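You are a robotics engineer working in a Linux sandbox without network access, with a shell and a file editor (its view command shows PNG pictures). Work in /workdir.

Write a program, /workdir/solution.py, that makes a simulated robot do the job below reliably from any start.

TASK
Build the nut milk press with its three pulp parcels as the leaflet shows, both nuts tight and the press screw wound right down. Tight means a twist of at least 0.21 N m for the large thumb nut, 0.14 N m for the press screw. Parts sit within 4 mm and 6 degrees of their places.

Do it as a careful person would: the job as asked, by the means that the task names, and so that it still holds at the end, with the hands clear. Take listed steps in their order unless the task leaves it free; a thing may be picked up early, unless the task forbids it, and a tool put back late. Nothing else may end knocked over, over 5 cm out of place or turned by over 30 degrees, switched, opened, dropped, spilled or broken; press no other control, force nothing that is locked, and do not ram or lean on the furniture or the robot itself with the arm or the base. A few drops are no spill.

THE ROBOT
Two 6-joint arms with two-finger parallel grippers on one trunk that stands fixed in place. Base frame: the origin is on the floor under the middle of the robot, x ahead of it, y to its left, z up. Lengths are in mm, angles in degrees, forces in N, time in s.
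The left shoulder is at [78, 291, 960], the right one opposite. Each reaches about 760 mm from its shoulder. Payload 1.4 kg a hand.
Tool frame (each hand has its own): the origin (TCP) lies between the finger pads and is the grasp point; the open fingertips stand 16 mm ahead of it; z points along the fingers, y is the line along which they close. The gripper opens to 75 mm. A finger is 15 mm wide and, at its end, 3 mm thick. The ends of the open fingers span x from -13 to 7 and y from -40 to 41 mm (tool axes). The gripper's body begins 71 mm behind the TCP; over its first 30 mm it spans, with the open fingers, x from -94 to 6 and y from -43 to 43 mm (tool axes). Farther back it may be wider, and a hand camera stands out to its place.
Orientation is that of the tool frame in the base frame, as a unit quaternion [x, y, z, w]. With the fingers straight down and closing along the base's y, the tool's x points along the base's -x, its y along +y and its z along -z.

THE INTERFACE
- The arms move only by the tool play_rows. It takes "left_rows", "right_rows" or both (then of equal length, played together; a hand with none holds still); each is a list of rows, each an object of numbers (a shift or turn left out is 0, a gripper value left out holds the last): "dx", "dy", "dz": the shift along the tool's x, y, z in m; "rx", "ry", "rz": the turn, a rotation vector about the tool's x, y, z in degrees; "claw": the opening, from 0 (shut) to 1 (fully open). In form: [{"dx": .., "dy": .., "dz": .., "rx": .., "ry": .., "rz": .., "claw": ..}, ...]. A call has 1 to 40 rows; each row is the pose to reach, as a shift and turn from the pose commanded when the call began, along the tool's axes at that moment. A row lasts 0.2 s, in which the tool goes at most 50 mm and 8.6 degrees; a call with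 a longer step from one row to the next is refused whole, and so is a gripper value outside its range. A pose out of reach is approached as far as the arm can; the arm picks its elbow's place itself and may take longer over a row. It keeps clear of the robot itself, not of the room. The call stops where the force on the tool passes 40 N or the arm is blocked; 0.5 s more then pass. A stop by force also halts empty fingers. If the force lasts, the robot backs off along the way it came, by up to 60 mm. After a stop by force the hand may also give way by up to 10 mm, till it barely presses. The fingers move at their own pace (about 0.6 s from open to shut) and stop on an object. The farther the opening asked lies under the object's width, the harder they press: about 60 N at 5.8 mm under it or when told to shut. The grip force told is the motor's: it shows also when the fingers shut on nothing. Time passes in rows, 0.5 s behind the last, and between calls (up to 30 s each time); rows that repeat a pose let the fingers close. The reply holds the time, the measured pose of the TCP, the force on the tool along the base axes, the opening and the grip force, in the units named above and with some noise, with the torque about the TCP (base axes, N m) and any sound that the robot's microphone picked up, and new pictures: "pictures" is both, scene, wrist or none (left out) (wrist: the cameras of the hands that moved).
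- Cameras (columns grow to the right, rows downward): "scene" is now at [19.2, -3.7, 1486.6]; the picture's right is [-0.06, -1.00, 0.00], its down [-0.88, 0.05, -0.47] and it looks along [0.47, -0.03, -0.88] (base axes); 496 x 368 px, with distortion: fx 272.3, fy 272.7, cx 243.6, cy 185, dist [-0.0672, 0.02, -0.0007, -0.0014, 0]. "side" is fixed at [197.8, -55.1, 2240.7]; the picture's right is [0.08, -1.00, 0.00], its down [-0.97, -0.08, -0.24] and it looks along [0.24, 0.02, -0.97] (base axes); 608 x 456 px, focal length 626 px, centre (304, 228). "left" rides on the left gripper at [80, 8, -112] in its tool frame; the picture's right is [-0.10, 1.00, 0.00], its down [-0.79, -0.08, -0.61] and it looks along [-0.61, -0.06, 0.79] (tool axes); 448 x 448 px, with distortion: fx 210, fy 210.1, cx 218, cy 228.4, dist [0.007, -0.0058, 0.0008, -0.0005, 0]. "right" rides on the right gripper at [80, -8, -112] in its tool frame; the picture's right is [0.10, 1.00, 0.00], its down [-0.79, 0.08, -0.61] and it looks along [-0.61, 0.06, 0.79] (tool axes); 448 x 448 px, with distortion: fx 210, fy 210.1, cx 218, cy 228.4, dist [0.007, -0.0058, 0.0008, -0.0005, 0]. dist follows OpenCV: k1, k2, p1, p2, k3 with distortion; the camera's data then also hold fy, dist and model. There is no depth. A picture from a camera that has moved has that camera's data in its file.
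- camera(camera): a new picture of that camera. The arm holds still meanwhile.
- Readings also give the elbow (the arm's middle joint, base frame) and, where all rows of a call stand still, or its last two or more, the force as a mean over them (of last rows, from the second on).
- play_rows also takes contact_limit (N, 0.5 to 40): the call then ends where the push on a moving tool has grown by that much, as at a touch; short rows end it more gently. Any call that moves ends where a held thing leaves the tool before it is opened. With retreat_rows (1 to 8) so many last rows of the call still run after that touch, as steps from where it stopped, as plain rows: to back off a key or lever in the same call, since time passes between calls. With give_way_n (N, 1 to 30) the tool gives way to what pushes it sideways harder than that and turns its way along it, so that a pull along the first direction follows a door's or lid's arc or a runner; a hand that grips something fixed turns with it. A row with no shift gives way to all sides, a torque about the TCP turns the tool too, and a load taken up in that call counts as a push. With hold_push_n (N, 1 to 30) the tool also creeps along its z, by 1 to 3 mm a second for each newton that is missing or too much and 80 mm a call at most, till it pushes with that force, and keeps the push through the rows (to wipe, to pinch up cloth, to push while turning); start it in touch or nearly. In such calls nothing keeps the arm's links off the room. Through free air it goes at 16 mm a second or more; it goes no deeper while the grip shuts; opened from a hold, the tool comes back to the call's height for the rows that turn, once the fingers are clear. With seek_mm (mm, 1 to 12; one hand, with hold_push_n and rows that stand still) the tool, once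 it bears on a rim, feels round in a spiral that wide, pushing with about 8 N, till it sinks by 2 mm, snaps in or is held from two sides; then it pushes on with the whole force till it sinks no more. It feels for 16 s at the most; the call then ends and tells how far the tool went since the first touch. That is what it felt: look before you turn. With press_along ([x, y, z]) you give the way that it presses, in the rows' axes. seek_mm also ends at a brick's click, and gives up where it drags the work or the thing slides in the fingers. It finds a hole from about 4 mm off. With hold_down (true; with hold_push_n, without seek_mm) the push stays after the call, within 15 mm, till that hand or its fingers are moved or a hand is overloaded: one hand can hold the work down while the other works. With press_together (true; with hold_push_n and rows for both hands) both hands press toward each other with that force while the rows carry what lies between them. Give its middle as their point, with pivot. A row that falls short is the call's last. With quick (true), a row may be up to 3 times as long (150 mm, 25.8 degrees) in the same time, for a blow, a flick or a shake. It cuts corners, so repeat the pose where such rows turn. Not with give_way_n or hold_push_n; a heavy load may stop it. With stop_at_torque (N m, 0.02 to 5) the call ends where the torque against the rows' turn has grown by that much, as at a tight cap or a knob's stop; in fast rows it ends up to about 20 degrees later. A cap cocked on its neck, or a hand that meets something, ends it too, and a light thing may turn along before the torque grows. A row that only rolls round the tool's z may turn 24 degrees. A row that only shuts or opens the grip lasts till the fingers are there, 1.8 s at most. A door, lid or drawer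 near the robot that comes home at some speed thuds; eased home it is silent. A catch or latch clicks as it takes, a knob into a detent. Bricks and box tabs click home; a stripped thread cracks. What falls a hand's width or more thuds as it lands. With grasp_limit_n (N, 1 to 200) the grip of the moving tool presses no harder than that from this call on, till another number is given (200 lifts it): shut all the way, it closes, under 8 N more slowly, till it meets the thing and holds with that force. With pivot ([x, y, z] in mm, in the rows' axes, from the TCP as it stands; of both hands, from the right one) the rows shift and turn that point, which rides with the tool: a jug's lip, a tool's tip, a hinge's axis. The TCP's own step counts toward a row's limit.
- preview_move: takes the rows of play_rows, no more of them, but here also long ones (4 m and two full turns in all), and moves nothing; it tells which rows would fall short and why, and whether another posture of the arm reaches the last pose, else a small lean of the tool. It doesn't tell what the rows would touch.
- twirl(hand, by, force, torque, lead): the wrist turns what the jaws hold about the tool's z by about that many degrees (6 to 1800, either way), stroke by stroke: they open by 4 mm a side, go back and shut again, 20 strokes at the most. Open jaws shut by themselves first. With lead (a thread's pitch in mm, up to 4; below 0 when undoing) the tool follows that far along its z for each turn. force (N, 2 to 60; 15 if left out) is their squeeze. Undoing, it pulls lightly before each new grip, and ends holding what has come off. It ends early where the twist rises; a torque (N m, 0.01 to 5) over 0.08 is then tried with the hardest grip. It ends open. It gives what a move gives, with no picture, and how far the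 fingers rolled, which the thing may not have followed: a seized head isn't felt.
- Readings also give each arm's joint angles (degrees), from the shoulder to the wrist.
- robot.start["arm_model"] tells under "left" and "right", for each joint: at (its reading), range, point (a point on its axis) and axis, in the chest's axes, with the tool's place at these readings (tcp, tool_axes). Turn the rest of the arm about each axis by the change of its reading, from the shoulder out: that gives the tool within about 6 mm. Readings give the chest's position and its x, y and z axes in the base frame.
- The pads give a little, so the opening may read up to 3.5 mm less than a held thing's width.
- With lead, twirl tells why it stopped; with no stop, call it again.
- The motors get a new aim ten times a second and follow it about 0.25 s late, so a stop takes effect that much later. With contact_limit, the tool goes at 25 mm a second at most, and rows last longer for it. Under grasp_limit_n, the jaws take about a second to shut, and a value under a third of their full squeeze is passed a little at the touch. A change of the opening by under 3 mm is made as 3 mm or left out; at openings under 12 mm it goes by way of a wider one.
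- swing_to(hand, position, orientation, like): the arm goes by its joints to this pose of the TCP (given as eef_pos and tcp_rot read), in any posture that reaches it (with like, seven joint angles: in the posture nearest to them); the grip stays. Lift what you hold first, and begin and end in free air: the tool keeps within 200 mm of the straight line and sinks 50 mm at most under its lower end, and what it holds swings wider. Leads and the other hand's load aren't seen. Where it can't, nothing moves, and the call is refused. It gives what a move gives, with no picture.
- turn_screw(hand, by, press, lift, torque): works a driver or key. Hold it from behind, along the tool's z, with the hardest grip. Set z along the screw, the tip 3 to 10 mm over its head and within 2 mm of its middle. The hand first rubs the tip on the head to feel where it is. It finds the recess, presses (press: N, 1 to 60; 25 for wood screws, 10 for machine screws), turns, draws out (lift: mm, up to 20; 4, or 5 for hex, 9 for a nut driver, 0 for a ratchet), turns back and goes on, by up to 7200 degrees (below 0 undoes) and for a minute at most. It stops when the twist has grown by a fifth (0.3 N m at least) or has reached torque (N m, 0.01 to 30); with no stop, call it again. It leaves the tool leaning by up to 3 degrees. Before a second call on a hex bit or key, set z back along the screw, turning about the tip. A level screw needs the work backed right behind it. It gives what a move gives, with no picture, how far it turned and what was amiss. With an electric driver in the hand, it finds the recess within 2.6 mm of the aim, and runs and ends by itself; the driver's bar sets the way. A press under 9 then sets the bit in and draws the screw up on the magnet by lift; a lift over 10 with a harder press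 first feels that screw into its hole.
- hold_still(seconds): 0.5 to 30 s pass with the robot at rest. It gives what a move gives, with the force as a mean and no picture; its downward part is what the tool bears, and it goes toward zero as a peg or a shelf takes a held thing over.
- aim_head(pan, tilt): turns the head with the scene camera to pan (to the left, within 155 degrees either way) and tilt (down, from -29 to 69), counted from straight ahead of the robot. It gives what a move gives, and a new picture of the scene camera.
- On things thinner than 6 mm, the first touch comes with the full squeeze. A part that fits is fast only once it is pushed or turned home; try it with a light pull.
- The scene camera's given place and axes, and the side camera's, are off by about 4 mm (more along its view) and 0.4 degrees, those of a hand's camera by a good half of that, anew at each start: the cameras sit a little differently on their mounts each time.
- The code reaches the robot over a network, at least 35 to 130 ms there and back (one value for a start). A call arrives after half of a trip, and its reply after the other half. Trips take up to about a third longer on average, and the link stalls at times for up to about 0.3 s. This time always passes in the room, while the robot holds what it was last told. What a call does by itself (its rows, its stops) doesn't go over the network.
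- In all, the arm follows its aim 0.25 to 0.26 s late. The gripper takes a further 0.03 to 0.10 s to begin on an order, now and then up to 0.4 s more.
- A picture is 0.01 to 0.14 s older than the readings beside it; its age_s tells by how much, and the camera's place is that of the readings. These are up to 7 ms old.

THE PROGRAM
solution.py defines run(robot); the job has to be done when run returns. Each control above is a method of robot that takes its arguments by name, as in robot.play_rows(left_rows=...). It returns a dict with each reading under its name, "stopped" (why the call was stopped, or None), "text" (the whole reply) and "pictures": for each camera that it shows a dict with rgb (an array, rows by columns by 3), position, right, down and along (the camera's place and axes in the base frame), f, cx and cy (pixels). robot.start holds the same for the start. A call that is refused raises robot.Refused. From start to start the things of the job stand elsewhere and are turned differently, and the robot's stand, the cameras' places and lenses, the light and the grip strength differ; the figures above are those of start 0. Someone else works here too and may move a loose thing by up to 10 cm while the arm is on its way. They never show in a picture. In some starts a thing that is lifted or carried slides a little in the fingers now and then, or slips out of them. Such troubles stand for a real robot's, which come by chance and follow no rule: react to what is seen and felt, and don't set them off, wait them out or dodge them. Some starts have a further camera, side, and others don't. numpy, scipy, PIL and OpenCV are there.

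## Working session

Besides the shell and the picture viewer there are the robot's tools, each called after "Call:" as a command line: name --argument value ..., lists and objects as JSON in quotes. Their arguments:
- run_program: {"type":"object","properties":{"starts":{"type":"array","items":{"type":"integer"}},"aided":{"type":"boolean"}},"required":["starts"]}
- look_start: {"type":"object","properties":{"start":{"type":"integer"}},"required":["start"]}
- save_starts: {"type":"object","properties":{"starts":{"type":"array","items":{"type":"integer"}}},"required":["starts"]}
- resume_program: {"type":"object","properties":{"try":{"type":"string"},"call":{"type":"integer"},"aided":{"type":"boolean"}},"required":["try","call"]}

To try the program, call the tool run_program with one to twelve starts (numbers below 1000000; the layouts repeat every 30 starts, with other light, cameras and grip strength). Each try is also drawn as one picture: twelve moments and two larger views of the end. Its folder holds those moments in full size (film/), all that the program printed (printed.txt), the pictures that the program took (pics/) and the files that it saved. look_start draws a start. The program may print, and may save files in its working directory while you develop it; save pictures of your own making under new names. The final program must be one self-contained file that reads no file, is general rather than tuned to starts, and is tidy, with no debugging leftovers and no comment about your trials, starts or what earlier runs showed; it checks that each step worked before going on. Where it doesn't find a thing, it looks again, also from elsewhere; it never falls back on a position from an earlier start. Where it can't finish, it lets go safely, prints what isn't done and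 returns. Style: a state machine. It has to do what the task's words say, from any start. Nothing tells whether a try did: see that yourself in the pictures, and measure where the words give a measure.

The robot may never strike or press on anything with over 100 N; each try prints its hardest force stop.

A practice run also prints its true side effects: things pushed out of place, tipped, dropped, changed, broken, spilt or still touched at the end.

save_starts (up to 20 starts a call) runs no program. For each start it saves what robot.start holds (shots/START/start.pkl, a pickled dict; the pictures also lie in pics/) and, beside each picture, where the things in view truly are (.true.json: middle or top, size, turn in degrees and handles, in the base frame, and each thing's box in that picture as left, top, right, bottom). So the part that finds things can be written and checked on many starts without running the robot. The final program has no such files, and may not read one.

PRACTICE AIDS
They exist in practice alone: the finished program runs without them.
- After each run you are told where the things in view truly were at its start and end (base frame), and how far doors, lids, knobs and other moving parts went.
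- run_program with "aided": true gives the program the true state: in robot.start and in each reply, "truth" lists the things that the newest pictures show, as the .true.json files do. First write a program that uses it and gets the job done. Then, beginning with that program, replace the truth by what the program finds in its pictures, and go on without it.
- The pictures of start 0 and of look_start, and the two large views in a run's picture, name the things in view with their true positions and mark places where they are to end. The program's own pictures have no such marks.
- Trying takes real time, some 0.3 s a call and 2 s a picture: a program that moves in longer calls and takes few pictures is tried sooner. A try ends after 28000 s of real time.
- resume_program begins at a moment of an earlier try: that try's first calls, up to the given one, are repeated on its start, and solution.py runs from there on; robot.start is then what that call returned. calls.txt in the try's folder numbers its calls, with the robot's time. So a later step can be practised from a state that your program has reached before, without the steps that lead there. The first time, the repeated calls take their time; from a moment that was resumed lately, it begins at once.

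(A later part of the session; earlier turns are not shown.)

```bash
cd /workdir; cat src/f_arm.py; cat dev/harness.py; cat dev/mk.py
```

```text
# ------------------------------------------------------------------ moving an arm

class Trouble(Exception):
    """A step didn't work; it may be tried again."""


class Arm:
    """Drives one arm by its joints, making up for their friction and for the errors of their readings."""
    # Errors: the arm's foot, the joints' zeros, their give under load, the tool, and what is left at the present pose.
    PRIOR = np.array([9, 9, 3, 0.5, 0.6, 0.7, 1, 1, 1, 2.8, 2.8, 2.8, 0.01, 0.1, 0.12, 0.3, 0.3, 0.3,
                      1.2, 1.2, 2, 0.4, 0.4, 0.4, 0.8, 0.8, 0.8, 0.25, 0.25, 0.25])
    PULSE_GAIN = np.array([1.0, 1.2, 1.3, 0.7, 0.7, 0.6])
    # Points of the hand, and how far each keeps from the robot's stand and from the column of the arm's first joint.
    HAND = np.array([(80, 0, -112, 44, 90), (0, 45, 0, 38, 90), (0, -45, 0, 38, 90), (-20, 45, -50, 52, 105),
                     (-20, -45, -50, 52, 105), (-44, 0, -166, 75, 125), (-44, 0, -240, 75, 125)], float)
    STAND = np.array([90.0, 122, -125])

    def __init__(self, robot, world, name):
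        self.robot, self.world, self.name = robot, world, name
        self.side = 1 if name == 'left' else -1
        self.root = np.array([60.0, 300.0 * self.side, 960.0])
        self.mount, self.calibrated = camera_mount(self.side), False
        self.errors, self.slots = np.zeros(len(self.PRIOR)), world.allot(self.PRIOR)
        self.errors[15:17] = 0.67
        self.both = [self]
        self.friction, self.sag = FRICTION.copy(), SAG.copy()
        self.threshold = np.tile(1.5 * FRICTION, (2, 1))
        self.held, self.grasp, self.q = None, None, np.zeros(6)
        self.adrift = False            # it was stopped, so the motors' aim is only roughly known
        self.shunned = []              # tool poses at which something went wrong
        self.read(robot.start)
        self.aim, self.last_seen_from = self.q.copy(), self.q.copy()

    def station(self, reach, heading, height, tilt=0.0, roll=0.0):
        """A tool pose given from the arm's foot; heading and roll count outward."""
        heading *= self.side
        return tool(np.r_[self.root[:2] + reach * rot('z', heading)[:2, 0], height], heading, tilt, roll * self.side)

    def read(self, reply):
        r = reply[self.name + '_joint angles']
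        q = np.array([-self.side * r[0], r[1], r[3], r[4], self.side * (r[5] - 90), -self.side * r[6]])
        J = np.radians(jacobian(self.root, q)[:3] * 1000)
        miss = reply[self.name + '_eef_pos'] - forward(self.root, q)[:3, 3]
        q += J.T @ np.linalg.solve(J @ J.T + 4 * np.eye(3), miss)
        self.q = np.clip(self.q, q - PLAY, q + PLAY)
        self.opening, self.squeeze = reply[self.name + '_opening'], reply[self.name + '_gripper_force']
        self.reply = reply

    # -- the true pose

    def true_pose(self, q, errors=None):
        e = self.errors if errors is None else errors
        T, points, axes = chain(self.root, q)
        centres = np.array([(points[1] + points[2]) / 2, (points[2] + points[3]) / 2, points[4], apply(T, np.array([-44, 0, -90.0]))])
        weights = np.array([0.0137, 0.0098, 0.0069, 0.0069]) * (np.arange(6)[:, None] < (2, 3, 5, 6))
        levers = weights @ centres - weights.sum(1)[:, None] * points
        load = levers[:, 0] * axes[:, 1] - levers[:, 1] * axes[:, 0]
        bent = forward(np.zeros(3), q + e[6:12] + e[12:18] * load)
        return shifted(twist(e[:6]) @ bent @ twist(e[18:24] + e[24:]), self.root)

    def camera_derivatives(self, q):
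        back = inv(self.true_pose(q) @ self.mount)
        return np.array([untwist(back @ self.true_pose(q, self.errors + 0.01 * unit) @ self.mount) * 100
                         for unit in np.eye(len(self.errors))]).T

    def age_errors(self, q):
        """What the error model left over at the last picture holds the less, the farther the arm has gone since."""
        keep = 0.9 * np.exp(-np.linalg.norm(q - self.last_seen_from) / 40)
        self.last_seen_from = q
        local, cov = slice(self.slots.stop - 6, self.slots.stop), self.world.cov
        self.errors[-6:] *= keep
        cov[local] *= keep
        cov[:, local] *= keep
        cov[local, local] += np.diag(self.PRIOR[-6:] ** 2 * (1 - keep ** 2))

    def doubt(self):
        """Allows for a tool that is farther off than the error model can explain."""
        local = slice(self.slots.stop - 6, self.slots.stop)
        self.world.cov[local, local] += np.diag(self.PRIOR[-6:] ** 2 * 12)

    @property
    def pose(self):
        return self.true_pose(self.q)

    def solve(self, T, margin=0.0, rounds=2):
        """The readings at which the tool truly is at T; None if it can't get there."""
        q = inverse(self.root, T)
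        for share in (0.02, 0.05):
            if q is None:
                q = inverse(self.root, shifted(T, share * (self.root - T[:3, 3])))
        if not within_limits(q, -18):
            return None
        for _ in range(rounds):
            q = inverse(self.root, T @ inv(self.true_pose(q)) @ forward(self.root, q))
            if q is None:
                return None
        return q if within_limits(q, margin) and self.spares_body(T) else None

    def spares_body(self, T):
        points = (apply(T, self.HAND[:, :3]) - self.root) * (1, self.side, 1)
        stand, column = np.maximum(points - self.STAND, 0), np.c_[points[:, :2], np.maximum(points[:, 2] - 40, 0)]
        return (np.linalg.norm([stand, column], axis=2).T > self.HAND[:, 3:]).all()

    def reachable(self, T):
        """The pose T; if that lies just beyond the arm's reach, it is leant outward and drawn in a little."""
        outward, across = rot('z', bearing(T[:3, 3] - self.root))[:, :2].T
        poses = (pose(twist(np.r_[0, 0, 0, -across * min(slack, 4)])[:3, :3] @ T[:3, :3], T[:3, 3] - outward * max(slack - 4, 0))
                 for slack in (0, 1, 2, 3, 4, 8, 12, 16, 20))
        return next((U for U in poses if self.solve(U) is not None), T)

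    # -- rows

    def rows(self, aims, claw=None):
        back = inv(forward(self.root, self.aim))
        rows = []
        for aim in aims:
            step = untwist(back @ forward(self.root, aim)) * (0.001, 0.001, 0.001, 1, 1, 1)
            rows.append(dict(zip(('dx', 'dy', 'dz', 'rx', 'ry', 'rz'), step.tolist())))
            if claw is not None:
                rows[-1]['claw'] = float(np.clip(claw / 75, 0, 1))
        return rows

    def send(self, aims, claw=None, **options):
        """Gives the motors these aims, one for each row."""
        steps, last = [], self.aim
        for aim in np.clip(aims, JOINT_LOW - (1.5, 1.5, 8, 1.5, 1.5, 1.5), JOINT_HIGH + 1.1):
            distance, angle = gap(forward(self.root, last), forward(self.root, aim))
            n = int(max(distance / 46, angle / 8)) + 1
            steps += [last + (aim - last) * (i + 1) / n for i in range(n)]
            last = aim
        for i in range(0, len(steps), 40):
            part = steps[i:i + 40]
            self.heed(self.robot.play_rows(**{self.name + '_rows': self.rows(part, claw)}, **options), part[-1])

    def jump(self, q):
        """Goes to q in free air by an absolute command, after which the motors' aim is known."""
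        T = forward(self.root, q)
        self.heed(self.robot.swing_to(hand=self.name, position=T[:3, 3].tolist(), orientation=quaternion(T[:3, :3]).tolist(),
                                      like=list(self.reply[self.name + '_joint angles'])), q.copy())
        self.adrift = False

    def heed(self, reply, aim):
        """Takes in the reply to a move. A stop puts the aims of both arms where they stand."""
        self.read(reply)
        self.aim = aim
        if reply['stopped'] or any('out of reach' in key for key in reply):
            for arm in self.both:
                arm.read(reply)
                arm.aim, arm.adrift = arm.q.copy(), True
            if not reply['stopped']:
                self.jump(self.q)
            raise Trouble(f'the {self.name} arm was stopped: {reply["stopped"] or "out of reach"}')

    def push(self, force, q=None):
        """How much further the aims must lie for the tool to exert this force (N, room axes)."""
        return jacobian(self.root, self.q if q is None else q)[:3].T @ force / STIFFNESS

    def balance(self, q):
        """The aims that hold the arm and its load at q without leaning on the friction."""
        return q + self.sag + (self.push((0, 0, PARTS[self.held.kind].weight), q) if self.held else 0)

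    def lead(self, goals):
        """Aims that make the joints pass through the goals in spite of their friction, and each joint's last way."""
        at, aim, way, aims = self.q, self.aim, np.zeros(6), []
        for goal in goals:
            moves = np.abs(goal - at) > STILL + PLAY
            way = np.where(moves, np.sign(goal - at), way)
            aim = np.where(moves, self.balance(goal) + way * self.friction, aim)
            at = np.where(moves, goal, at)
            aims.append(aim)
        return aims, way

    def follow(self, goals, claw=None, free=False, **options):
        """Passes through the goals. Where it ends in free air, what it misses by refines friction and sag."""
        aims, way = self.lead(goals)
        travelled = np.abs(goals[-1] - goals[max(0, len(goals) - 6)]) > 1
        self.send(aims + aims[-1:], claw, **options)
        if free:
            miss = np.clip(goals[-1] - self.q, -0.8, 0.8) * travelled
            self.sag += 0.12 * miss
            self.friction = np.clip(self.friction + 0.12 * miss * way, 0.5 * FRICTION, 1.7 * FRICTION)

    def relax(self, claw=None, rows=1, **options):
        """Puts every aim in the middle of its joint's friction, so that nothing creeps or presses."""
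        self.send([self.balance(self.q)] * rows, claw, **options)

    def grip(self, opening, **options):
        """Moves the fingers alone and waits for them."""
        self.send([self.aim], opening, **options)
        for _ in range(4):
            before = self.opening
            self.send([self.aim])
            if abs(self.opening - before) < 0.5:
                break

    def pulse(self, change):
        """Moves joints by less than they slip when pulled steadily."""
        before, middle, way = self.q, self.balance(self.q), (change > 0).astype(int)
        moves = np.abs(change) > STILL
        size = moves * np.sign(change) * (self.threshold[way, range(6)] + np.abs(change) / self.PULSE_GAIN)
        self.send([middle + size, middle + moves * change])
        missing = np.clip((change - (self.q - before)) * np.sign(change), -0.5, 0.3) / self.PULSE_GAIN
        self.threshold[way, range(6)] += 0.6 * moves * missing
        self.threshold = np.clip(self.threshold, FRICTION, 2.5 * FRICTION)

    def trim(self, T, tolerance):
        """Works the tool into the pose T by pulses, sparing the three large joints, which tend to overshoot."""
        goal, J = self.solve(T), jacobian(self.root, self.q) * np.repeat([np.radians(1000), 1.2], 3)[:, None]
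        misses = []
        for _ in range(4):
            misses.append(gap(self.pose, T)[0])
            if goal is None or gap(self.pose, T)[0] < tolerance:
                break
            miss, choices = J @ (goal - self.q), []
            for swing, lift, bend in np.ndindex(2, 2, 2):
                change = np.linalg.lstsq(J * (swing, lift, bend, 1, 1, 1), miss, rcond=None)[0]
                choices.append((np.linalg.norm(J @ change - miss) + 0.5 * swing + 0.7 * (lift + bend + lift * bend), change))
            self.pulse(min(choices, key=lambda choice: choice[0])[1])
        trace('     trim', np.array(misses), gap(self.pose, T)[0])

    def pace(self, corners, speed=1.0):
        """Rows along straight stretches of joint space, easing out at the end."""
        dense = [corners[0]]
        for a, b in zip(corners, corners[1:]):
            n = int(np.abs(b - a).max() / 4) + 1
            dense += [a + (b - a) * (i + 1) / n for i in range(n)]
        poses = [forward(self.root, q) for q in dense]
        times = np.cumsum([0] + [max(np.max(np.divide(gap(A, B), (40, 7))), 1e-6) / speed for A, B in zip(poses, poses[1:])])
        n = int(times[-1]) + 2
        share = np.r_[0.4, np.ones(n - 2), 0.5, 0.15]
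        moments = np.cumsum(share) / share.sum() * times[-1]
        return list(np.array([np.interp(moments, times, column) for column in np.array(dense).T]).T)

    def line(self, T, speed=0.4):
        """Rows along the straight line from the tool's pose to T."""
        start = self.pose
        n = int(np.max(np.divide(gap(start, T), (10, 3)))) + 1
        corners = [self.solve(between(start, T, (i + 1) / n)) for i in range(n)]
        if any(q is None for q in corners):
            raise Trouble(f'the {self.name} arm does not reach along a line')
        return self.pace([self.q] + corners, speed)

    # -- looking

    def view(self):
        """A new picture of the hand's camera."""
        view = View(self.robot.camera(camera=self.name)['pictures'][self.name])
        view.q, view.opening = self.q, self.opening
        return view

    def take_in(self, view):
        pieces = [piece - (0, 0, 1) for piece in finger_pieces(view.opening)] + [box_corners(box) + (0, 0, 4) for box in PALM]
        view.blank([apply(inv(self.mount), piece) for piece in pieces], 2)
        self.world.observe(view, self, view.q)
        return view

    def look(self):
        return self.take_in(self.view())

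    def find_mount(self, views):
        """Finds the camera's place on the hand from the open fingers, which are the same in all these views."""
        view = views[0]
        shared = view.smooth
        view.smooth = np.median([each.smooth for each in views], axis=0).astype(np.float32)
        prior, shift = np.diag([2.0, 2.0, 4, 0.15, 0.15, 0.15]) ** 2, np.zeros(6)
        for spread in (None, 2, 1.5, 1.2, 1, 0.8, 0.8):
            view.T = camera_mount(self.side) @ twist(shift)
            edges = Edges(view, finger_outline(view.opening), np.eye(4), masked=False)
            uv, moves, _ = edges.linearise(inv(view.T))
            if spread is None:
                shift = best_shift(view, uv, edges.normals, moves, prior)
            else:
                offsets, trust = edges.match(uv, spread)
                shift = np.linalg.solve(np.linalg.inv(prior) + moves.T @ (moves * trust[:, None]),
                                        moves.T @ (trust * (offsets + moves @ shift)))
        self.mount, self.calibrated, view.smooth = camera_mount(self.side) @ twist(shift), True, shared


# ---- development harness
import sys, pickle, time, traceback, io, zlib, base64
np.set_printoptions(precision=1, suppress=True, linewidth=220)
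class Logged:
    def __init__(s, robot, calls=0):
        s._r = robot; s.log = [('start', {}, robot.start)]; s.start = robot.start; s.Refused = robot.Refused; s.calls = calls; s.clock = 0
    def __getattr__(s, name):
        f = getattr(s._r, name)
        def call(**kw):
            s.calls += 1
            rep = f(**kw); s.clock = rep.get('clock', s.clock)
            odd = {k: v for k, v in rep.items() if k not in s.start and k not in ('text', 'pictures', 'stopped') and 'mean' not in k and 'allow a' not in k and k != 'taken'}
            if odd and OUT is not sys.stdout: print('     ~', s.calls, str(odd)[:260], file=OUT)
            s.log.append((name, kw, dict(rep, pictures={c: dict(p, rgb=cv2.imencode('.png', p['rgb'])[1]) for c, p in (rep.get('pictures') or {}).items()}), s.calls)); return rep
        return call
class Saver(pickle.Pickler):
    def persistent_id(s, o):
        if isinstance(o, Logged) or (isinstance(o, type) and o.__name__ == "R"): return ('robot',)
        if isinstance(o, Shape): return ('shape', [k for k, v in SHAPES.items() if v is o][0])
        if isinstance(o, Grasp): return next((('grasp', k, g.hold.x, g.hold.y, g.T.round(1).tolist()) for k, v in GRASPS.items() for g in v if g is o), None)
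        if isinstance(o, type) and globals().get(o.__name__) is o: return ('class', o.__name__)
class Loader(pickle.Unpickler):
    def persistent_load(s, p):
        if p[0] == 'robot': return s.robot
        if p[0] == 'shape': return SHAPES[p[1]]
        if p[0] == 'class': return globals()[p[1]]
        return min(GRASPS[p[1]], key=lambda g: np.abs((g.T - p[4]) * [30, 30, 30, 1]).sum())
def dump(job):
    f = io.BytesIO(); replies = [a.reply for a in job.arms]
    for a in job.arms: a.reply = {k: v for k, v in a.reply.items() if k != 'pictures'}
    Saver(f).dump(job); return zlib.compress(f.getvalue())
def undump(data, robot):
    l = Loader(io.BytesIO(zlib.decompress(data))); l.robot = robot; return l.load()
POINTS, LOOKED, ROBOT, OUT = [], [], None, sys.stdout
def note(*words):
    print(f'<{ROBOT.calls}>' if ROBOT else '', *words, flush=True)
    if OUT is not sys.stdout: print(*words, file=OUT)
def trace(*words):
    if callable(words[0]):
        job = words[0].__self__
        if ROBOT: POINTS.append((job.robot.calls, words[0].__name__, dump(job)))
        words = (f'[{len(POINTS) - 1}] {words[0].__name__} step {job.done}' + (f' call {job.robot.calls} t {job.robot.clock:.0f} real {time.time() - T0:.0f}' if ROBOT else ''),)
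    print(*[f'{w:.2f}' if isinstance(w, (float, np.floating)) else w for w in words], flush=True, file=OUT)
T0 = time.time()
_take_in = Arm.take_in
def take_in(arm, view):
    _take_in(arm, view)
    if ROBOT: LOOKED.append((view.call, arm.name, view.q, view.opening, view.T, arm.mount, [(t.kind, t.place, t.quality, bool(t.arm), t.fitted) for t in arm.world.known]))
    return view
Arm.take_in = take_in
_view, _send, SENT = Arm.view, Arm.send, {}
def view_(arm):
    view = _view(arm); view.call = ROBOT.calls; return view
def send_(arm, aims, *a, **k):
    try: _send(arm, aims, *a, **k)
    finally: SENT[ROBOT.calls] = (arm.name, np.array(aims), arm.q, arm.pose, arm.held and arm.held.place, sys._getframe(1).f_code.co_name + '<' + sys._getframe(2).f_code.co_name)
Arm.view, Arm.send = view_, send_
RESUME = None
def main(job, state): job.run(state)
def run(robot):
    global ROBOT, T0, OUT
    OUT = open('trace.txt', 'w')
    T0 = time.time(); R = ROBOT = Logged(robot, RESUME[0] if RESUME else 0)
    try:
        if RESUME:
            job = undump(base64.b64decode(RESUME[2]), R); state = getattr(job, RESUME[1])
            for step, new in zip(job.steps, leaflet()): step.__dict__.update({k: v for k, v in new.__dict__.items() if k not in ('thing', 'heights', 'fits') or k not in step.__dict__})
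            job.__dict__.setdefault('errand', None)
            for arm in job.arms: arm.__dict__.setdefault('adrift', False); arm.__dict__.setdefault('shunned', [])
        else: job = Job(R); state = job.wake
        main(job, state)
    except Exception: traceback.print_exc(limit=-2)
    print('END', job.done); OUT.close()
    pickle.dump(dict(log=R.log, points=POINTS, looked=LOOKED, sent=SENT), open('log.pkl', 'wb'))
"""python dev/mk.py [RUN POINT] [extra.py]"""
import sys,glob,pickle,base64,py_compile
args=sys.argv[1:]; extra=[a for a in args if a.endswith('.py')]; args=[a for a in args if a not in extra]
s=''.join(open(f).read() for f in sorted(glob.glob('/workdir/src/*.py'))+['/workdir/dev/harness.py']+extra)
if args:
    d=glob.glob(f'/workdir/runs/{args[0]}*')[0]; calls,state,data=pickle.load(open(d+'/log.pkl','rb'))['points'][int(args[1])]
    s+=f'\nRESUME = {(calls,args[2] if len(args)>2 else state,base64.b64encode(data).decode())!r}\n'; print('resume',d.split('/')[-1],'call',calls,state)
open('/workdir/solution.py','w').write(s); py_compile.compile('/workdir/solution.py',doraise=True)
```

```bash
cd /workdir; grep -v "~" runs/031_start159/trace.txt | grep -n "Job.fit\|fit\b\|seen\|lowered\|hover\|align\|Trouble" | tail -70; sed -n 1,60p src/g_plan.py
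```

```text
1099:     align 0.29
1100:   lowered [ 0.3 -0.5 11.   0.1  0.9  0.5]
1102:   seen 0.83 [ 0.3 -0.2 11.8 -0.   1.   0.5] proud 12.02
1104:   hover 0.83 0.80 [-0.6 -0.3 11.7 -0.9  0.9  0.4]
1105:     align 0.31
1107:   hover 0.81 0.80 [-0.2 -0.3 11.9 -0.9  0.9  0.4]
1108:     align 0.34
1109:   lowered [-0.2 -0.7 11.   0.1  0.9  0.4]
1111:   seen 0.84 [ 0.  -0.4 11.9 -0.   1.   0.4] proud 12.15
1113:   hover 0.79 0.79 [ 1.4 -0.8 12.2 -0.8  0.3  0.6]
1114:     align 0.11
1116:   hover 0.86 0.80 [ 0.1  0.1 12.2 -0.6  0.8  0.6]
1117:     align 0.08
1118:   lowered [-0.2 -0.2 11.2  0.3  0.9  0.5]
1120:   seen 0.86 [ 0.2  0.1 12.   0.1  0.8  0.5] proud 12.18
1122:   hover 0.86 0.79 [-0.7  1.8 11.9  0.   0.8  0.3]
1123:     align 1.14
1125:   hover 0.86 0.80 [-0.2  1.1 12.1 -0.2  0.6  0.2]
1126:     align 0.15
1127:   lowered [-0.5  0.1 11.4  0.6  0.8  0.2]
1129:   seen 0.86 [-0.1  0.1 12.4  0.4  0.8  0.2] proud 12.58
1131:   hover 0.86 0.80 [-0.8 -2.1 12.  -1.5  0.5  0.3]
1132:     align 1.24
1134:   hover 0.86 0.79 [-0.  -1.2 12.  -1.4  0.3  0.3]
1135:     align 0.75
1136:   lowered [-0.5 -1.3 11.  -0.4  0.5  0.1]
1138:   seen 0.85 [ 0.  -0.9 11.7 -0.5  0.7  0.2] proud 11.90
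1140:   hover 0.83 0.79 [ 2.2  0.6 11.9 -0.5  0.6  0.4]
1141:     align 0.76
1143:   hover 0.85 0.80 [ 0.2  0.8 12.3 -0.4  1.3  0.4]
1144:     align 0.03
1145:   lowered [-0.3 -0.1 11.1  0.2  1.6  0.3]
1147:   seen 0.85 [-0.2  0.1 11.8  0.1  1.3  0.4] proud 12.17
1149:   hover 0.85 0.80 [-3.2  0.6 11.5 -0.7  1.   0.4]
1150:     align 2.60
1152:   hover 0.85 0.80 [-2.7  0.4 11.5 -0.7  0.7  0.3]
1153:     align 2.16
1154:   lowered [-2.1 -0.3 10.7 -0.1  0.5  0.2]
1156:   seen 0.85 [-2.1 -0.1 11.5 -0.2  0.7  0.3] proud 11.71
1158:   hover 0.85 0.80 [-0.3 -2.7 11.2 -1.8  0.4  0.3]
1159:     align 2.49
1161:   hover 0.86 0.81 [-0.1 -2.4 11.3 -1.8  0.4  0.3]
1162:     align 0.18
1163:   lowered [-0.2 -0.3 10.5 -0.2  0.5  0.2]
1165:   seen 0.85 [-0.4 -0.  11.2 -0.3  0.6  0.3] proud 11.34
1167:   hover 0.85 0.80 [-0.3  2.1 11.4 -0.3  0.6  0.2]
1168:     align 0.58
1170:   hover 0.85 0.80 [ 0.   0.5 11.6 -0.7  0.5  0.1]
1171:     align 0.09
1172:   lowered [-0.2 -0.  10.7 -0.   0.7  0.1]
1174:   seen 0.85 [ 0.1 -0.1 11.4 -0.2  0.7  0.2] proud 11.61
1176:   hover 0.85 0.80 [-2.8 -2.5 11.3 -1.6  0.5  0.2]
1177:     align 2.38
1179:   hover 0.85 0.79 [-1.8 -1.7 11.4 -1.4  0.1  0.2]
1180:     align 1.55
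1181:   lowered [-1.3 -1.4 10.6 -0.5  0.   0.1]
1183:   seen 0.85 [-1.2 -1.4 11.3 -0.7  0.2  0.2] proud 11.45
1185:   hover 0.85 0.79 [ 2.7 -1.5 11.4 -0.7  0.3  0.4]
1186:     align 0.46
1188:   hover 0.85 0.79 [ 1.   0.6 11.6 -0.2  0.9  0.4]
1189:     align 0.39
1190:   lowered [-0.6 -0.3 10.7  0.4  1.4  0.3]
1192:   seen 0.84 [-0.6 -0.2 11.5  0.3  1.3  0.4] proud 11.86
1194:   hover 0.82 0.80 [-3.5  2.7 11.6  0.2  1.2  0.3]
1195:     align 2.92
1197:   hover 0.85 0.80 [-2.4  1.6 11.5 -0.   0.7  0.2]
1198:     align 1.86
1199:   lowered [-1.9  0.5 10.8  0.7  0.6  0.1]
1201:   seen 0.86 [-1.8  0.6 11.5  0.6  0.6  0.2] proud 11.74
1202:Trouble: the nut does not go in


# ------------------------------------------------------------------ keeping clear, and choosing grasps

class Hold:
    """A way to pinch a part: at (x, y), the jaws moving across the given directions, the tips down to low."""

    def __init__(self, x, y, directions, width, low, high, cost=0.0, final=True):
        self.x, self.y, self.directions, self.width, self.low, self.high = x, y, directions, width, low, high
        self.cost, self.final = cost, final        # final: good enough for setting it on the press


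class Part:
    def __init__(self, weight, squeeze, holds):
        self.weight, self.squeeze, self.holds = weight, squeeze, holds


def along(places, width, low, high):
    return [Hold(x, 0, [0], width, low, high, abs(x) / 2, abs(x) <= 40) for x in sorted({*places, *np.negative(places)})]


def around(width, low, high):
    return [Hold(0, 0, [0], width, low, high)]


PARTS = {
    'cup': Part(0.4, 20, around(55, 20, 36)),
    'sieve': Part(0.4, 20, around(57, 13, 24)),
    'pan': Part(1.5, 200, [Hold(0, -67, [90, 270], 20, 1, 11)]
                + [Hold(x, y, [90, 270], 2, 4, 17, 30, False) for x in (-69, 69) for y in (-30, 0, 30)]
                + [Hold(x, y, [0, 180], 2, 4, 17, 30, False) for x in (-40, 40) for y in (-47, 47)]),
    'short rack': Part(0.4, 200, along([0, 15, 22, 30, 50], 56, 2, 10)),
    'parcel': Part(0.6, 5, along([0, 10, 18, 25], 52, 2.5, 16)),
    'rack': Part(0.5, 200, along([0, 10, 20, 35, 60, 85], 56, 0.5, 8)),
    'board': Part(1.0, 200, along([0, 10, 20, 35, 60, 85], 56, 1, 11)),
    'block': Part(0.2, 30, around(36, 7, 16)),
    'bar': Part(1.5, 200, along([0, 20, 40, 70], 34, 2, 14)),
    'collar': Part(0.2, 30, around(22, 1, 8)),
    'nut': Part(0.5, 30, around(30, 5.5, 15)),
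    'screw': Part(0.5, 30, around(45, 39, 53)),
}
TILTS = (0, 8, -8, 15, -15, 22, -22, 30, -30, 38, 45, 50, 55)


class Grasp:
    """The tool's pose in a part's frame, leaning about the line along which the jaws close."""

    def __init__(self, hold, direction, tilt):
        self.hold, self.tilt = hold, tilt
        self.opening = min(72, hold.width + 22)
        self.cost = hold.cost + abs(tilt) / 3 + (tilt / 10) ** 2
        R = tool((0, 0, 0), direction, tilt)[:3, :3]
        pad = R @ (-1.5, 0, 16 - (hold.high - hold.low) / 2)
        lowest = min((R @ (x, 0, 16))[2] for x in FINGER[0, 1:3])
        self.T = pose(R, (hold.x - pad[0], hold.y - pad[1], hold.low - lowest))


def as_held(thing):
    """The ways in which a held part counts as taken: as it is seen to sit in the fingers, else as it was gripped."""
    grasp = copy(thing.arm.grasp)
```

```bash
cd /workdir; export OMP_NUM_THREADS=1 OPENBLAS_NUM_THREADS=1; cat w/parcels.py; ls runs | tr '\n' ' '; echo; timeout 500 python w/parcels.py $(ls runs | grep "^03[01]\|^029") 2>&1 | tail -60
```

```text
exec(open('/workdir/dev/load.py').read())
import re
steps=leaflet()
for name in sys.argv[1:]:
    r=Run(name); line=name[4:]
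    cs=[c for c,e in r.calls.items() if e[2].get('truth')]
    txt=open(r.dir+'/trace.txt').read()
    for k in (4,6,8):
        m=[x for x in re.finditer(r'advance step %d call (\d+)'%k,txt)]
        if not m: continue
        c0=int(m[-1].group(1)); seen=re.findall(r'lies \S+ \S+ \[([^\]]*)\] let go \[([^\]]*)\]',txt[:m[-1].start()])[-1]
        def tr(cc):
            for c in cc:
                o=true_on_seat(r,c,steps[k])
                if o is not None and np.linalg.norm(o[:3])<12: return o
            return np.full(5,np.nan)
        a=tr([c for c in cs if c<=c0][::-1][:5]); b=tr(cs[::-1][:60])
        s=[float(x) for x in seen[0].split()]; l=[float(x) for x in seen[1].split()]
        line+=' | go %4.1f %4.1f seen %4.1f %4.1f true %4.1f %4.1f end %4.1f %4.1f%s'%(*l[:2],*s,*a[:2],*b[:2],'*' if np.hypot(*b[:2])>3 else ' ')
    print(line)
003_start2 004_start0 005_start32 005_start62 006_start62 007_start0 007_start1 008_start0 009_start1 010_start62 011_start62 012_start33 012_start35 012_start38 012_start39 012_start40 012_start45 012_start46 012_start47 012_start48 012_start50 012_start55 012_start57 013_start2 013_start38 013_start39 014_start2 014_start39 014_start46 015_start2 015_start33 015_start39 015_start46 016_start2 016_start39 016_start46 017_start2 017_start40 017_start46 017_start63 018_start31 018_start34 018_start36 018_start40 018_start46 019_start36 020_start100 020_start101 020_start90 020_start91 020_start92 020_start93 020_start94 020_start95 020_start96 020_start97 020_start98 020_start99 021_start102 021_start103 021_start104 021_start105 021_start106 021_start107 021_start108 021_start109 021_start110 021_start111 021_start112 021_start113 022_start0 022_start1 023_start114 023_start115 023_start116 023_start117 023_start118 023_start119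 023_start120 023_start121 023_start122 023_start123 023_start124 023_start125 024_start200 024_start201 024_start202 024_start203 024_start204 024_start205 024_start206 024_start207 024_start208 024_start209 024_start210 024_start211 025_start212 025_start213 025_start214 025_start215 025_start216 025_start217 026_start218 026_start219 026_start220 026_start221 026_start222 026_start223 026_start224 026_start225 027_start126 027_start127 027_start128 027_start129 027_start130 027_start131 027_start132 027_start133 027_start134 027_start135 027_start136 027_start137 028_start126 029_start138 029_start139 029_start140 029_start141 029_start142 029_start143 029_start144 029_start145 029_start146 029_start147 029_start148 029_start149 030_start109 030_start139 030_start49 030_start79 031_start150 031_start151 031_start152 031_start153 031_start154 031_start155 031_start156 031_start157 031_start158 031_start159 031_start160 031_start161 
start138 | go -0.4 -0.4 seen  0.5 -0.4 true  1.7 -1.1 end  1.5  0.3  | go -0.9 -0.4 seen -1.4 -0.3 true -1.3 -0.2 end -1.6  1.2  | go -1.3 -0.4 seen -1.4 -0.4 true -0.5 -0.8 end -0.7  0.6 
start139 | go -0.4  1.1 seen  0.0  1.0 true  0.6  1.1 end  0.7  2.1  | go  0.9 -0.5 seen  0.6 -0.5 true  0.3 -0.8 end  0.4  0.2  | go  3.7 -0.3 seen  2.2 -0.6 true  2.4 -0.1 end  2.4 -0.1 
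start140 | go -0.7  2.4 seen -0.7  2.5 true -0.9  1.3 end  0.2  2.1  | go  0.6  0.0 seen  0.3  0.1 true -0.2 -0.8 end  0.8 -0.9  | go -0.5  0.2 seen -0.4  0.2 true -1.2 -0.7 end -0.2 -0.8 
start141 | go  0.2  1.0 seen  0.3  1.1 true -2.2  0.7 end -1.2  0.4  | go -0.3  0.3 seen -0.3  0.4 true -0.2  0.2 end -0.5 -0.8  | go -0.4  0.2 seen -0.6  0.2 true -0.2  0.2 end -0.2  0.2 
start142 | go -0.1  1.5 seen  0.3  1.5 true  0.6  1.3 end -0.2  2.4  | go -0.5 -0.3 seen -1.1 -0.2 true -1.7 -0.4 end -1.5  0.6  | go  0.4  0.7 seen  0.4  0.7 true  0.4  0.3 end  0.4  0.3 
start143 | go  0.5  1.1 seen  0.8  1.1 true  1.0  0.6 end  0.9  1.6  | go -0.4 -0.4 seen -0.9 -0.2 true -0.7 -0.7 end -0.9  0.3  | go  0.7 -0.9 seen  0.5 -0.9 true  0.2 -0.5 end  0.2 -0.5 
start144 | go  0.5  1.0 seen  1.1  0.9 true  1.5 -0.0 end  0.5  1.0  | go -0.7 -0.1 seen -0.1 -0.3 true -0.5 -1.0 end -0.5  0.0  | go -0.3 -0.0 seen -0.3 -0.1 true -0.5 -1.0 end -0.5  0.0 
start145 | go  1.0  0.7 seen  1.5  0.6 true  1.9  0.2 end  2.1  1.2  | go -8.7 -0.4 seen  1.3 -0.3 true  1.9  0.2 end  1.9  0.2  | go  0.1 -0.1 seen  0.4 -0.3 true  0.7 -0.6 end  0.7 -0.6 
start146 | go  1.9  1.8 seen  2.3  1.7 true  4.7  1.0 end  4.5  2.1* | go  1.0 -0.9 seen  1.6 -0.9 true  1.5 -2.1 end  1.4 -1.1  | go -0.7  0.1 seen -0.4  0.1 true -0.0 -0.5 end -0.8 -1.4 
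start147
start148 | go  1.5 -0.2 seen  2.1 -0.2 true  2.7 -1.7 end  2.5  0.3  | go  1.4 -0.6 seen  1.3 -0.6 true  1.6 -0.8 end  1.5  0.2  | go  0.9 -0.6 seen  1.1 -0.7 true  0.7 -1.8 end  1.6 -0.8 
start149 | go  0.7 -0.1 seen  0.6 -0.1 true  1.1 -0.3 end  0.7  1.1  | go  0.7 -0.0 seen  0.4 -0.0 true  0.3  0.2 end  0.7  1.1  | go -0.4 -0.0 seen -0.6  0.0 true -1.1 -0.2 end -0.6  0.6 
start109
start139
start49
start79
start150 | go  1.4  0.7 seen  1.5  0.7 true  2.1  1.0 end  1.8 -1.0  | go  0.1 -0.1 seen -0.3 -0.1 true -0.2 -0.7 end -0.3 -1.7  | go -1.8 -0.2 seen -2.0 -0.1 true -1.2 -0.6 end -2.7 -4.4*
start151 | go -0.6  1.5 seen -0.3  1.6 true -0.1  0.4 end  0.1  1.4  | go  1.1 -0.0 seen -0.1 -0.0 true -0.2 -0.5 end -0.1  0.4  | go  0.2  0.5 seen  0.2  0.4 true  0.9  0.3 end -0.1  0.4 
start152 | go -0.0  0.7 seen  0.5  0.6 true  0.4 -0.7 end  0.5  1.5  | go -0.2  0.2 seen -0.4  0.3 true -1.0 -0.2 end -1.3  0.8  | go -0.7 -0.9 seen -0.7 -1.0 true -1.5 -1.5 end -1.5 -1.5 
start153 | go  0.1  0.9 seen  0.6  0.9 true  1.0  0.1 end  1.0  1.1  | go -0.1  0.3 seen  0.5  0.3 true  1.0  0.1 end  1.0  0.1  | go  0.3 -0.6 seen  0.3 -0.6 true  1.1 -0.9 end  1.1 -0.9 
start154 | go -0.2  1.1 seen  0.2  1.0 true -0.1  0.2 end  0.0  1.2  | go  0.8 -1.0 seen  0.6 -1.0 true -0.2 -0.8 end -0.1  0.2  | go  1.0 -0.8 seen  0.8 -0.8 true  0.8 -0.9 end -0.2 -0.8 
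start155 | go  0.7  1.5 seen  0.7  1.5 true  1.1  1.1 end  0.7  2.1  | go  1.3 -0.6 seen  1.0 -0.6 true  1.8 -1.0 end  1.3 -1.0  | go -1.2 -0.3 seen -0.7 -0.6 true -0.2 -0.7 end -0.7 -0.7 
start156 | go -0.8  0.7 seen  0.1  0.6 true  0.5  1.1 end -0.5  1.2  | go  0.8 -0.5 seen  2.2 -0.8 true  1.4 -1.0 end  1.4 -0.0  | go  1.1 -0.6 seen  1.7 -0.7 true  1.4 -1.0 end  1.4 -0.0 
start157 | go -0.2  0.9 seen -0.1  0.9 true  0.4  0.2 end -0.4  1.3  | go  0.2 -0.0 seen -0.3 -0.1 true -0.6  0.3 end -0.4  1.3  | go -0.1  0.6 seen -0.2  0.7 true -0.6  0.3 end -0.6  0.3 
start158 | go -0.1 -0.9 seen -0.3 -0.9 true -0.9 -1.5 end -0.9 -1.5  | go -0.9  0.2 seen -1.9  0.5 true -2.7 -0.2 end -1.7 -0.4  | go  0.6 -0.3 seen  0.7 -0.3 true  0.3 -0.7 end  0.3 -0.7 
start159 | go -0.5  1.8 seen -0.6  1.8 true  0.4  1.2 end -0.1  2.5  | go  1.4 -0.5 seen  1.6 -0.4 true  2.4 -1.9 end  2.3  0.4  | go -0.5 -0.3 seen -0.6 -0.2 true -0.4 -0.7 end  0.0  0.2 
start160 | go  1.0 -1.2 seen  0.6 -1.2 true  0.6 -1.4 end  0.2 -2.4  | go -0.7 -0.3 seen -0.5 -0.4 true -0.4 -1.1 end -0.7 -2.0  | go -0.2  0.1 seen -0.4  0.1 true -0.0 -0.1 end -1.0  0.2 
start161 | go -1.0  1.8 seen -0.6  1.7 true -0.4  1.3 end -1.3  2.4  | go -0.1  0.0 seen  0.0  0.1 true -0.6  0.3 end -0.4  1.3  | go -0.5 -0.5 seen -0.6 -0.5 true -0.7 -0.7 end -0.7 -0.7 
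```

```bash
cd /workdir; sed -n 60,221p src/c_shapes.py
```

```text
    def cushion(self, length, width, height, radius, shade):
        """A box with rounded edges. Its outline is that of the lit part, above the height shade."""
        half, middle = np.diag([length, width, height - shade]) / 2 - radius * np.eye(3), np.array([0, 0, (height + shade) / 2])
        for axis, first, second in ((0, 1, 2), (1, 2, 0), (2, 0, 1)):
            for i, j in ((-1, -1), (-1, 1), (1, -1), (1, 1)):
                corner = middle + i * half[first] + j * half[second]
                self.rounded(corner - half[axis], corner + half[axis], i * radius * np.eye(3)[first], j * radius * np.eye(3)[second])
        return self.solid(-length / 2, length / 2, -width / 2, width / 2, 0, height)

    def tube(self, x, y, inner, outer, low, high, foot=True, top=True):
        for radius, z, drawn in ((outer, high, top), (inner, high, top and inner), (outer, low, foot)):
            if drawn:
                self.circle(x, y, z, radius, high - z)
        for i, j in ((-1, -1), (-1, 1), (1, -1), (1, 1)) if high - low > 5 else ():
            self.rounded((x, y, low), (x, y, high), (i * outer, 0, 0), (0, j * outer, 0))
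        self.tubes.append((x, y, inner, outer, low, high))
        return self

    def edges(self, eye):
        """Edge points, their directions and walls, with the outlines of the rounded parts as seen from eye."""
        middle, axis, first, second = self.curves.transpose(1, 0, 2)
        square = (first ** 2).sum(1)
        a, b = (((eye - middle) * radius).sum(1) / square for radius in (first, second))
        outlines, directions = [], []
        for side in (-1, 1):
            angle = np.arctan2(b, a) + side * np.arccos(np.minimum(1 / np.hypot(a, b), 1))
            on_arc = angle % (2 * np.pi) < np.pi / 2
            outlines.append((middle + np.cos(angle)[:, None] * first + np.sin(angle)[:, None] * second)[on_arc])
            directions.append(axis[on_arc])
        points = np.vstack([self.points] + outlines)
        return points, np.vstack([self.tangents] + directions), np.pad(self.walls, (0, len(points) - len(self.walls)))

    def hides(self, eye, points):
        skin, rays = self.skin, points - eye
        rays[np.abs(rays) < 1e-9] = 1e-9
        hidden = np.zeros(len(points), bool)
        for box in self.boxes:
            a, b = (box[:, 0] + skin - eye) / rays, (box[:, 1] - skin - eye) / rays
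            hidden |= np.maximum(np.minimum(a, b).max(1), 0) < np.minimum(np.maximum(a, b).min(1), 1)
        for x, y, inner, outer, low, high in self.tubes:
            a, b = (low + skin - eye[2]) / rays[:, 2], (high - skin - eye[2]) / rays[:, 2]
            first, last = np.maximum(np.minimum(a, b), 0), np.minimum(np.maximum(a, b), 1)
            off, run = eye[:2] - (x, y), rays[:, :2]
            nearest = np.clip(-(run @ off) / (run ** 2).sum(1), first, last)
            r = [np.linalg.norm(off + t[:, None] * run, axis=1) for t in (nearest, first, last)]
            hidden |= (first < last) & (r[0] < outer - skin) & (np.maximum(r[1], r[2]) > inner + skin * (inner > 0))
        return hidden

    def pieces(self, T):
        """The corners of its boxes and tubes, when it stands at T."""
        rim = np.array([(np.cos(a), np.sin(a), 0) for a in np.arange(16) * np.pi / 8])
        tubes = [np.vstack([rim * outer + (x, y, z) for z in (low, high)]) for x, y, _, outer, low, high in self.tubes]
        return [apply(T, corners) for corners in [box_corners(box) for box in self.boxes] + tubes]

    def footprint(self, T):
        return cv2.convexHull(np.float32(np.vstack(self.pieces(T))[:, :2]))[:, 0]

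    @cached_property
    def outline(self):
        """Points round its footprint, as complex numbers."""
        corners = self.footprint(np.eye(4)) @ (1, 1j)
        return np.concatenate([np.linspace(a, b, int(abs(b - a) / 20) + 1, endpoint=False) for a, b in zip(corners, np.roll(corners, 1))])

    @cached_property
    def corners(self):
        return np.vstack(self.pieces(np.eye(4)))

    @cached_property
    def surface(self):
        """Points spread over its edges."""
        return np.vstack([self.points[::2], self.curves[:, 0] + self.curves[:, 2] + self.curves[:, 3]])

    @cached_property
    def body(self):
        """Points spread over the tops and bottoms of its solids."""
        faces = [box_corners([np.linspace(*span, 12) for span in box[:2]] + [box[2]]) for box in self.boxes]
        return np.vstack(faces + [self.corners * (share, share, 1) for share in (1, 0.5)])

    @cached_property
    def size(self):
        return np.ptp(self.corners, axis=0)


POST_X, POST_Y, RING_Y = 97.0, 28.0, -61.8
SHOULDER_Z, STUD_Z = 178.0, 212.0


def make_shapes():
    """A soft or chamfered part shows another outline in the hand than where it lies."""
    base = Shape(360).box(0, 240, 195, 0, 13.6).box(POST_Y, 158, 112, 13.6, 67.5)
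    base.tube(0, RING_Y, 28.2, 31.2, 13.6, 19.4, foot=False).circle(0, RING_Y, 13.6, 28.2, wall=6)
    base.tubes += [(i * x, POST_Y + j * y, 0, 2.5, 67.5, 74) for x, y in ((74, 30), (50, 52)) for i in (-1, 1) for j in (-1, 1)]
    rack, short = Shape().box(0, 226, 56, 0, 8), Shape().box(0, 128, 56, 0, 10)
    board = Shape().box(0, 226, 56, 0, 11.5).tube(0, 0, 20.5, 23.3, 11.5, 16, foot=False)
    bar = Shape().box(0, 232, 34, 0, 14).circle(0, 0, 14, 10.6).circle(0, 0, 14, 6.4)
    for x in (-POST_X, POST_X):
        base.tube(x, POST_Y, 0, 7.3, 13.6, SHOULDER_Z, foot=False).tube(x, POST_Y, 0, 3.7, SHOULDER_Z, STUD_Z - 0.5, foot=False)
        rack.circle(x, 0, 8, 8.4)
        board.circle(x, 0, 11.5, 8.4)
        bar.circle(x, 0, 14, 4.6)
    for y in (-19.2, -16.2, -7.4, -4.4, 4.4, 7.4, 16.2, 19.2):
        rack.line((-78, y, 8), (78, y, 8), spacing=16)
        short.line((-64, y, 10), (64, y, 10), spacing=16)
    pan = Shape(360).solid(-70, 70, -48, 48, 0, 2).solid(-70, 70, 46, 48, 0, 17).solid(-10, 10, -84, -48, 0, 2)
    for side in (-1, 1):
        for inset in (0, 2):
            x, y = side * (70 - inset), 48 - inset
            pan.path([(side * 10, -y), (x, -y), (x, y), (0, y)], 17)
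            pan.line((side * (10 - inset), -48, 10.5), (side * (10 - inset), -84, 10.5))
        pan.path([(0, -84), (side * 10, -84), (side * 10, -48), (side * 70, -48), (side * 70, 48), (0, 48)], 0, 9)
        pan.solid(*sorted((side * 68, side * 70)), -48, 48, 0, 17).solid(*sorted((side * 10, side * 70)), -48, -46, 0, 17)
        pan.solid(*sorted((side * 8, side * 10)), -84, -48, 0, 10.5)
    cup = Shape(0).circle(0, 0, 36, 27.6).circle(0, 0, 36, 25.3).circle(0, 0, 0, 24.7)
    cup.tubes += [(0, 0, 0, 24.7, 0, 14), (0, 0, 25.3, 27.6, 14, 36)]
    screw = Shape(60, skin=2.7).tube(0, 0, 0, 4.8, 0, 40, top=False)
    screw.tubes.append((0, 0, 0, 24, 37.5, 55))
    for z in (53, 40):
        screw.loop([(22.7 + 1.3 * np.cos(6 * a)) * np.array([np.cos(a), np.sin(a)]) for a in np.arange(48) * np.pi / 24], z, 53 - z)
    return {
        'base': base, 'pan': pan, 'rack': rack, 'short rack': short, 'board': board, 'bar': bar, 'screw': screw, 'cup': cup,
        'parcel': Shape(skin=2).cushion(98.5, 51.6, 16.5, 4.2, 7), 'held parcel': Shape(skin=2).cushion(98.2, 50.6, 16, 4.2, 0),
        'block': Shape(0).tube(0, 0, 0, 18.2, 0, 16), 'held block': Shape(0).tube(0, 0, 0, 17.6, 0, 16),
        'sieve': Shape(0).tube(0, 0, 25.4, 28.6, 12, 24).tube(0, 0, 22, 24.6, 0, 12, foot=False, top=False).circle(0, 0, 1.5, 16.3),
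        'collar': Shape(0).tube(0, 0, 4.2, 11, 0, 8, foot=False),
        'nut': Shape(0).tube(0, 0, 4.2, 14.5, 5.8, 15).tube(0, 0, 0, 7, 0, 5.8, foot=False, top=False).circle(0, 0, 0, 4.2).circle(0, 0, 0, 7),
        'holder': Shape(0).tube(0, 0, 6.5, 19, 0, 24),
    }


SHAPES = make_shapes()

# Cross-sections of a finger, from its tip back: z, least x, greatest x, thickness.
FINGER = np.array([[16, -5.8, 5.7, 2.8], [-3, -21.5, 5, 6.6], [-11, -26, 5.3, 8.2], [-25, -35.1, 6, 12.8],
                   [-41, -60, 7, 20], [-52, -94, 7, 27], [-68, -94, 7, 28]])
# Least and greatest x, y and z of the rails and of the motor behind them.
PALM = np.array([[[-94, 8], [-47, 47], [-102, -67]], [[-75, -14], [-31, 31], [-200, -102]]], float)


def finger_pieces(opening):
    """The corners of the convex pieces that make up both fingers."""
    return [np.array([(x, side * (opening / 2 + y), z) for z, x0, x1, thick in FINGER[i:i + 2] for x in (x0, x1) for y in (0, thick)])
            for side in (-1, 1) for i in range(len(FINGER) - 1)]


def finger_outline(opening):
    """The edges that the hand's own camera sees of the open fingers."""
    shape, seen = Shape(), FINGER - (2, 0, 0, 0)
    for side in (-1, 1):
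        inner = [(x0, side * opening / 2, z) for z, x0, _, _ in seen[:4]]
        outer = [(x1, side * (opening / 2 + thick), z) for z, _, x1, thick in seen[:5]]
        corners = inner[::-1] + [(seen[0, 2], side * opening / 2, seen[0, 0])] + outer
        for a, b in zip(corners, corners[1:]):
            shape.line(a, b)
    return shape


def box_corners(box):
    return np.array([(x, y, z) for x in box[0] for y in box[1] for z in box[2]])


def camera_mount(side):
    return pose(rot('z', 90 + 5.62 * side) @ rot('x', -37.67), (79.6, 8.0 * side, -112.0))
```

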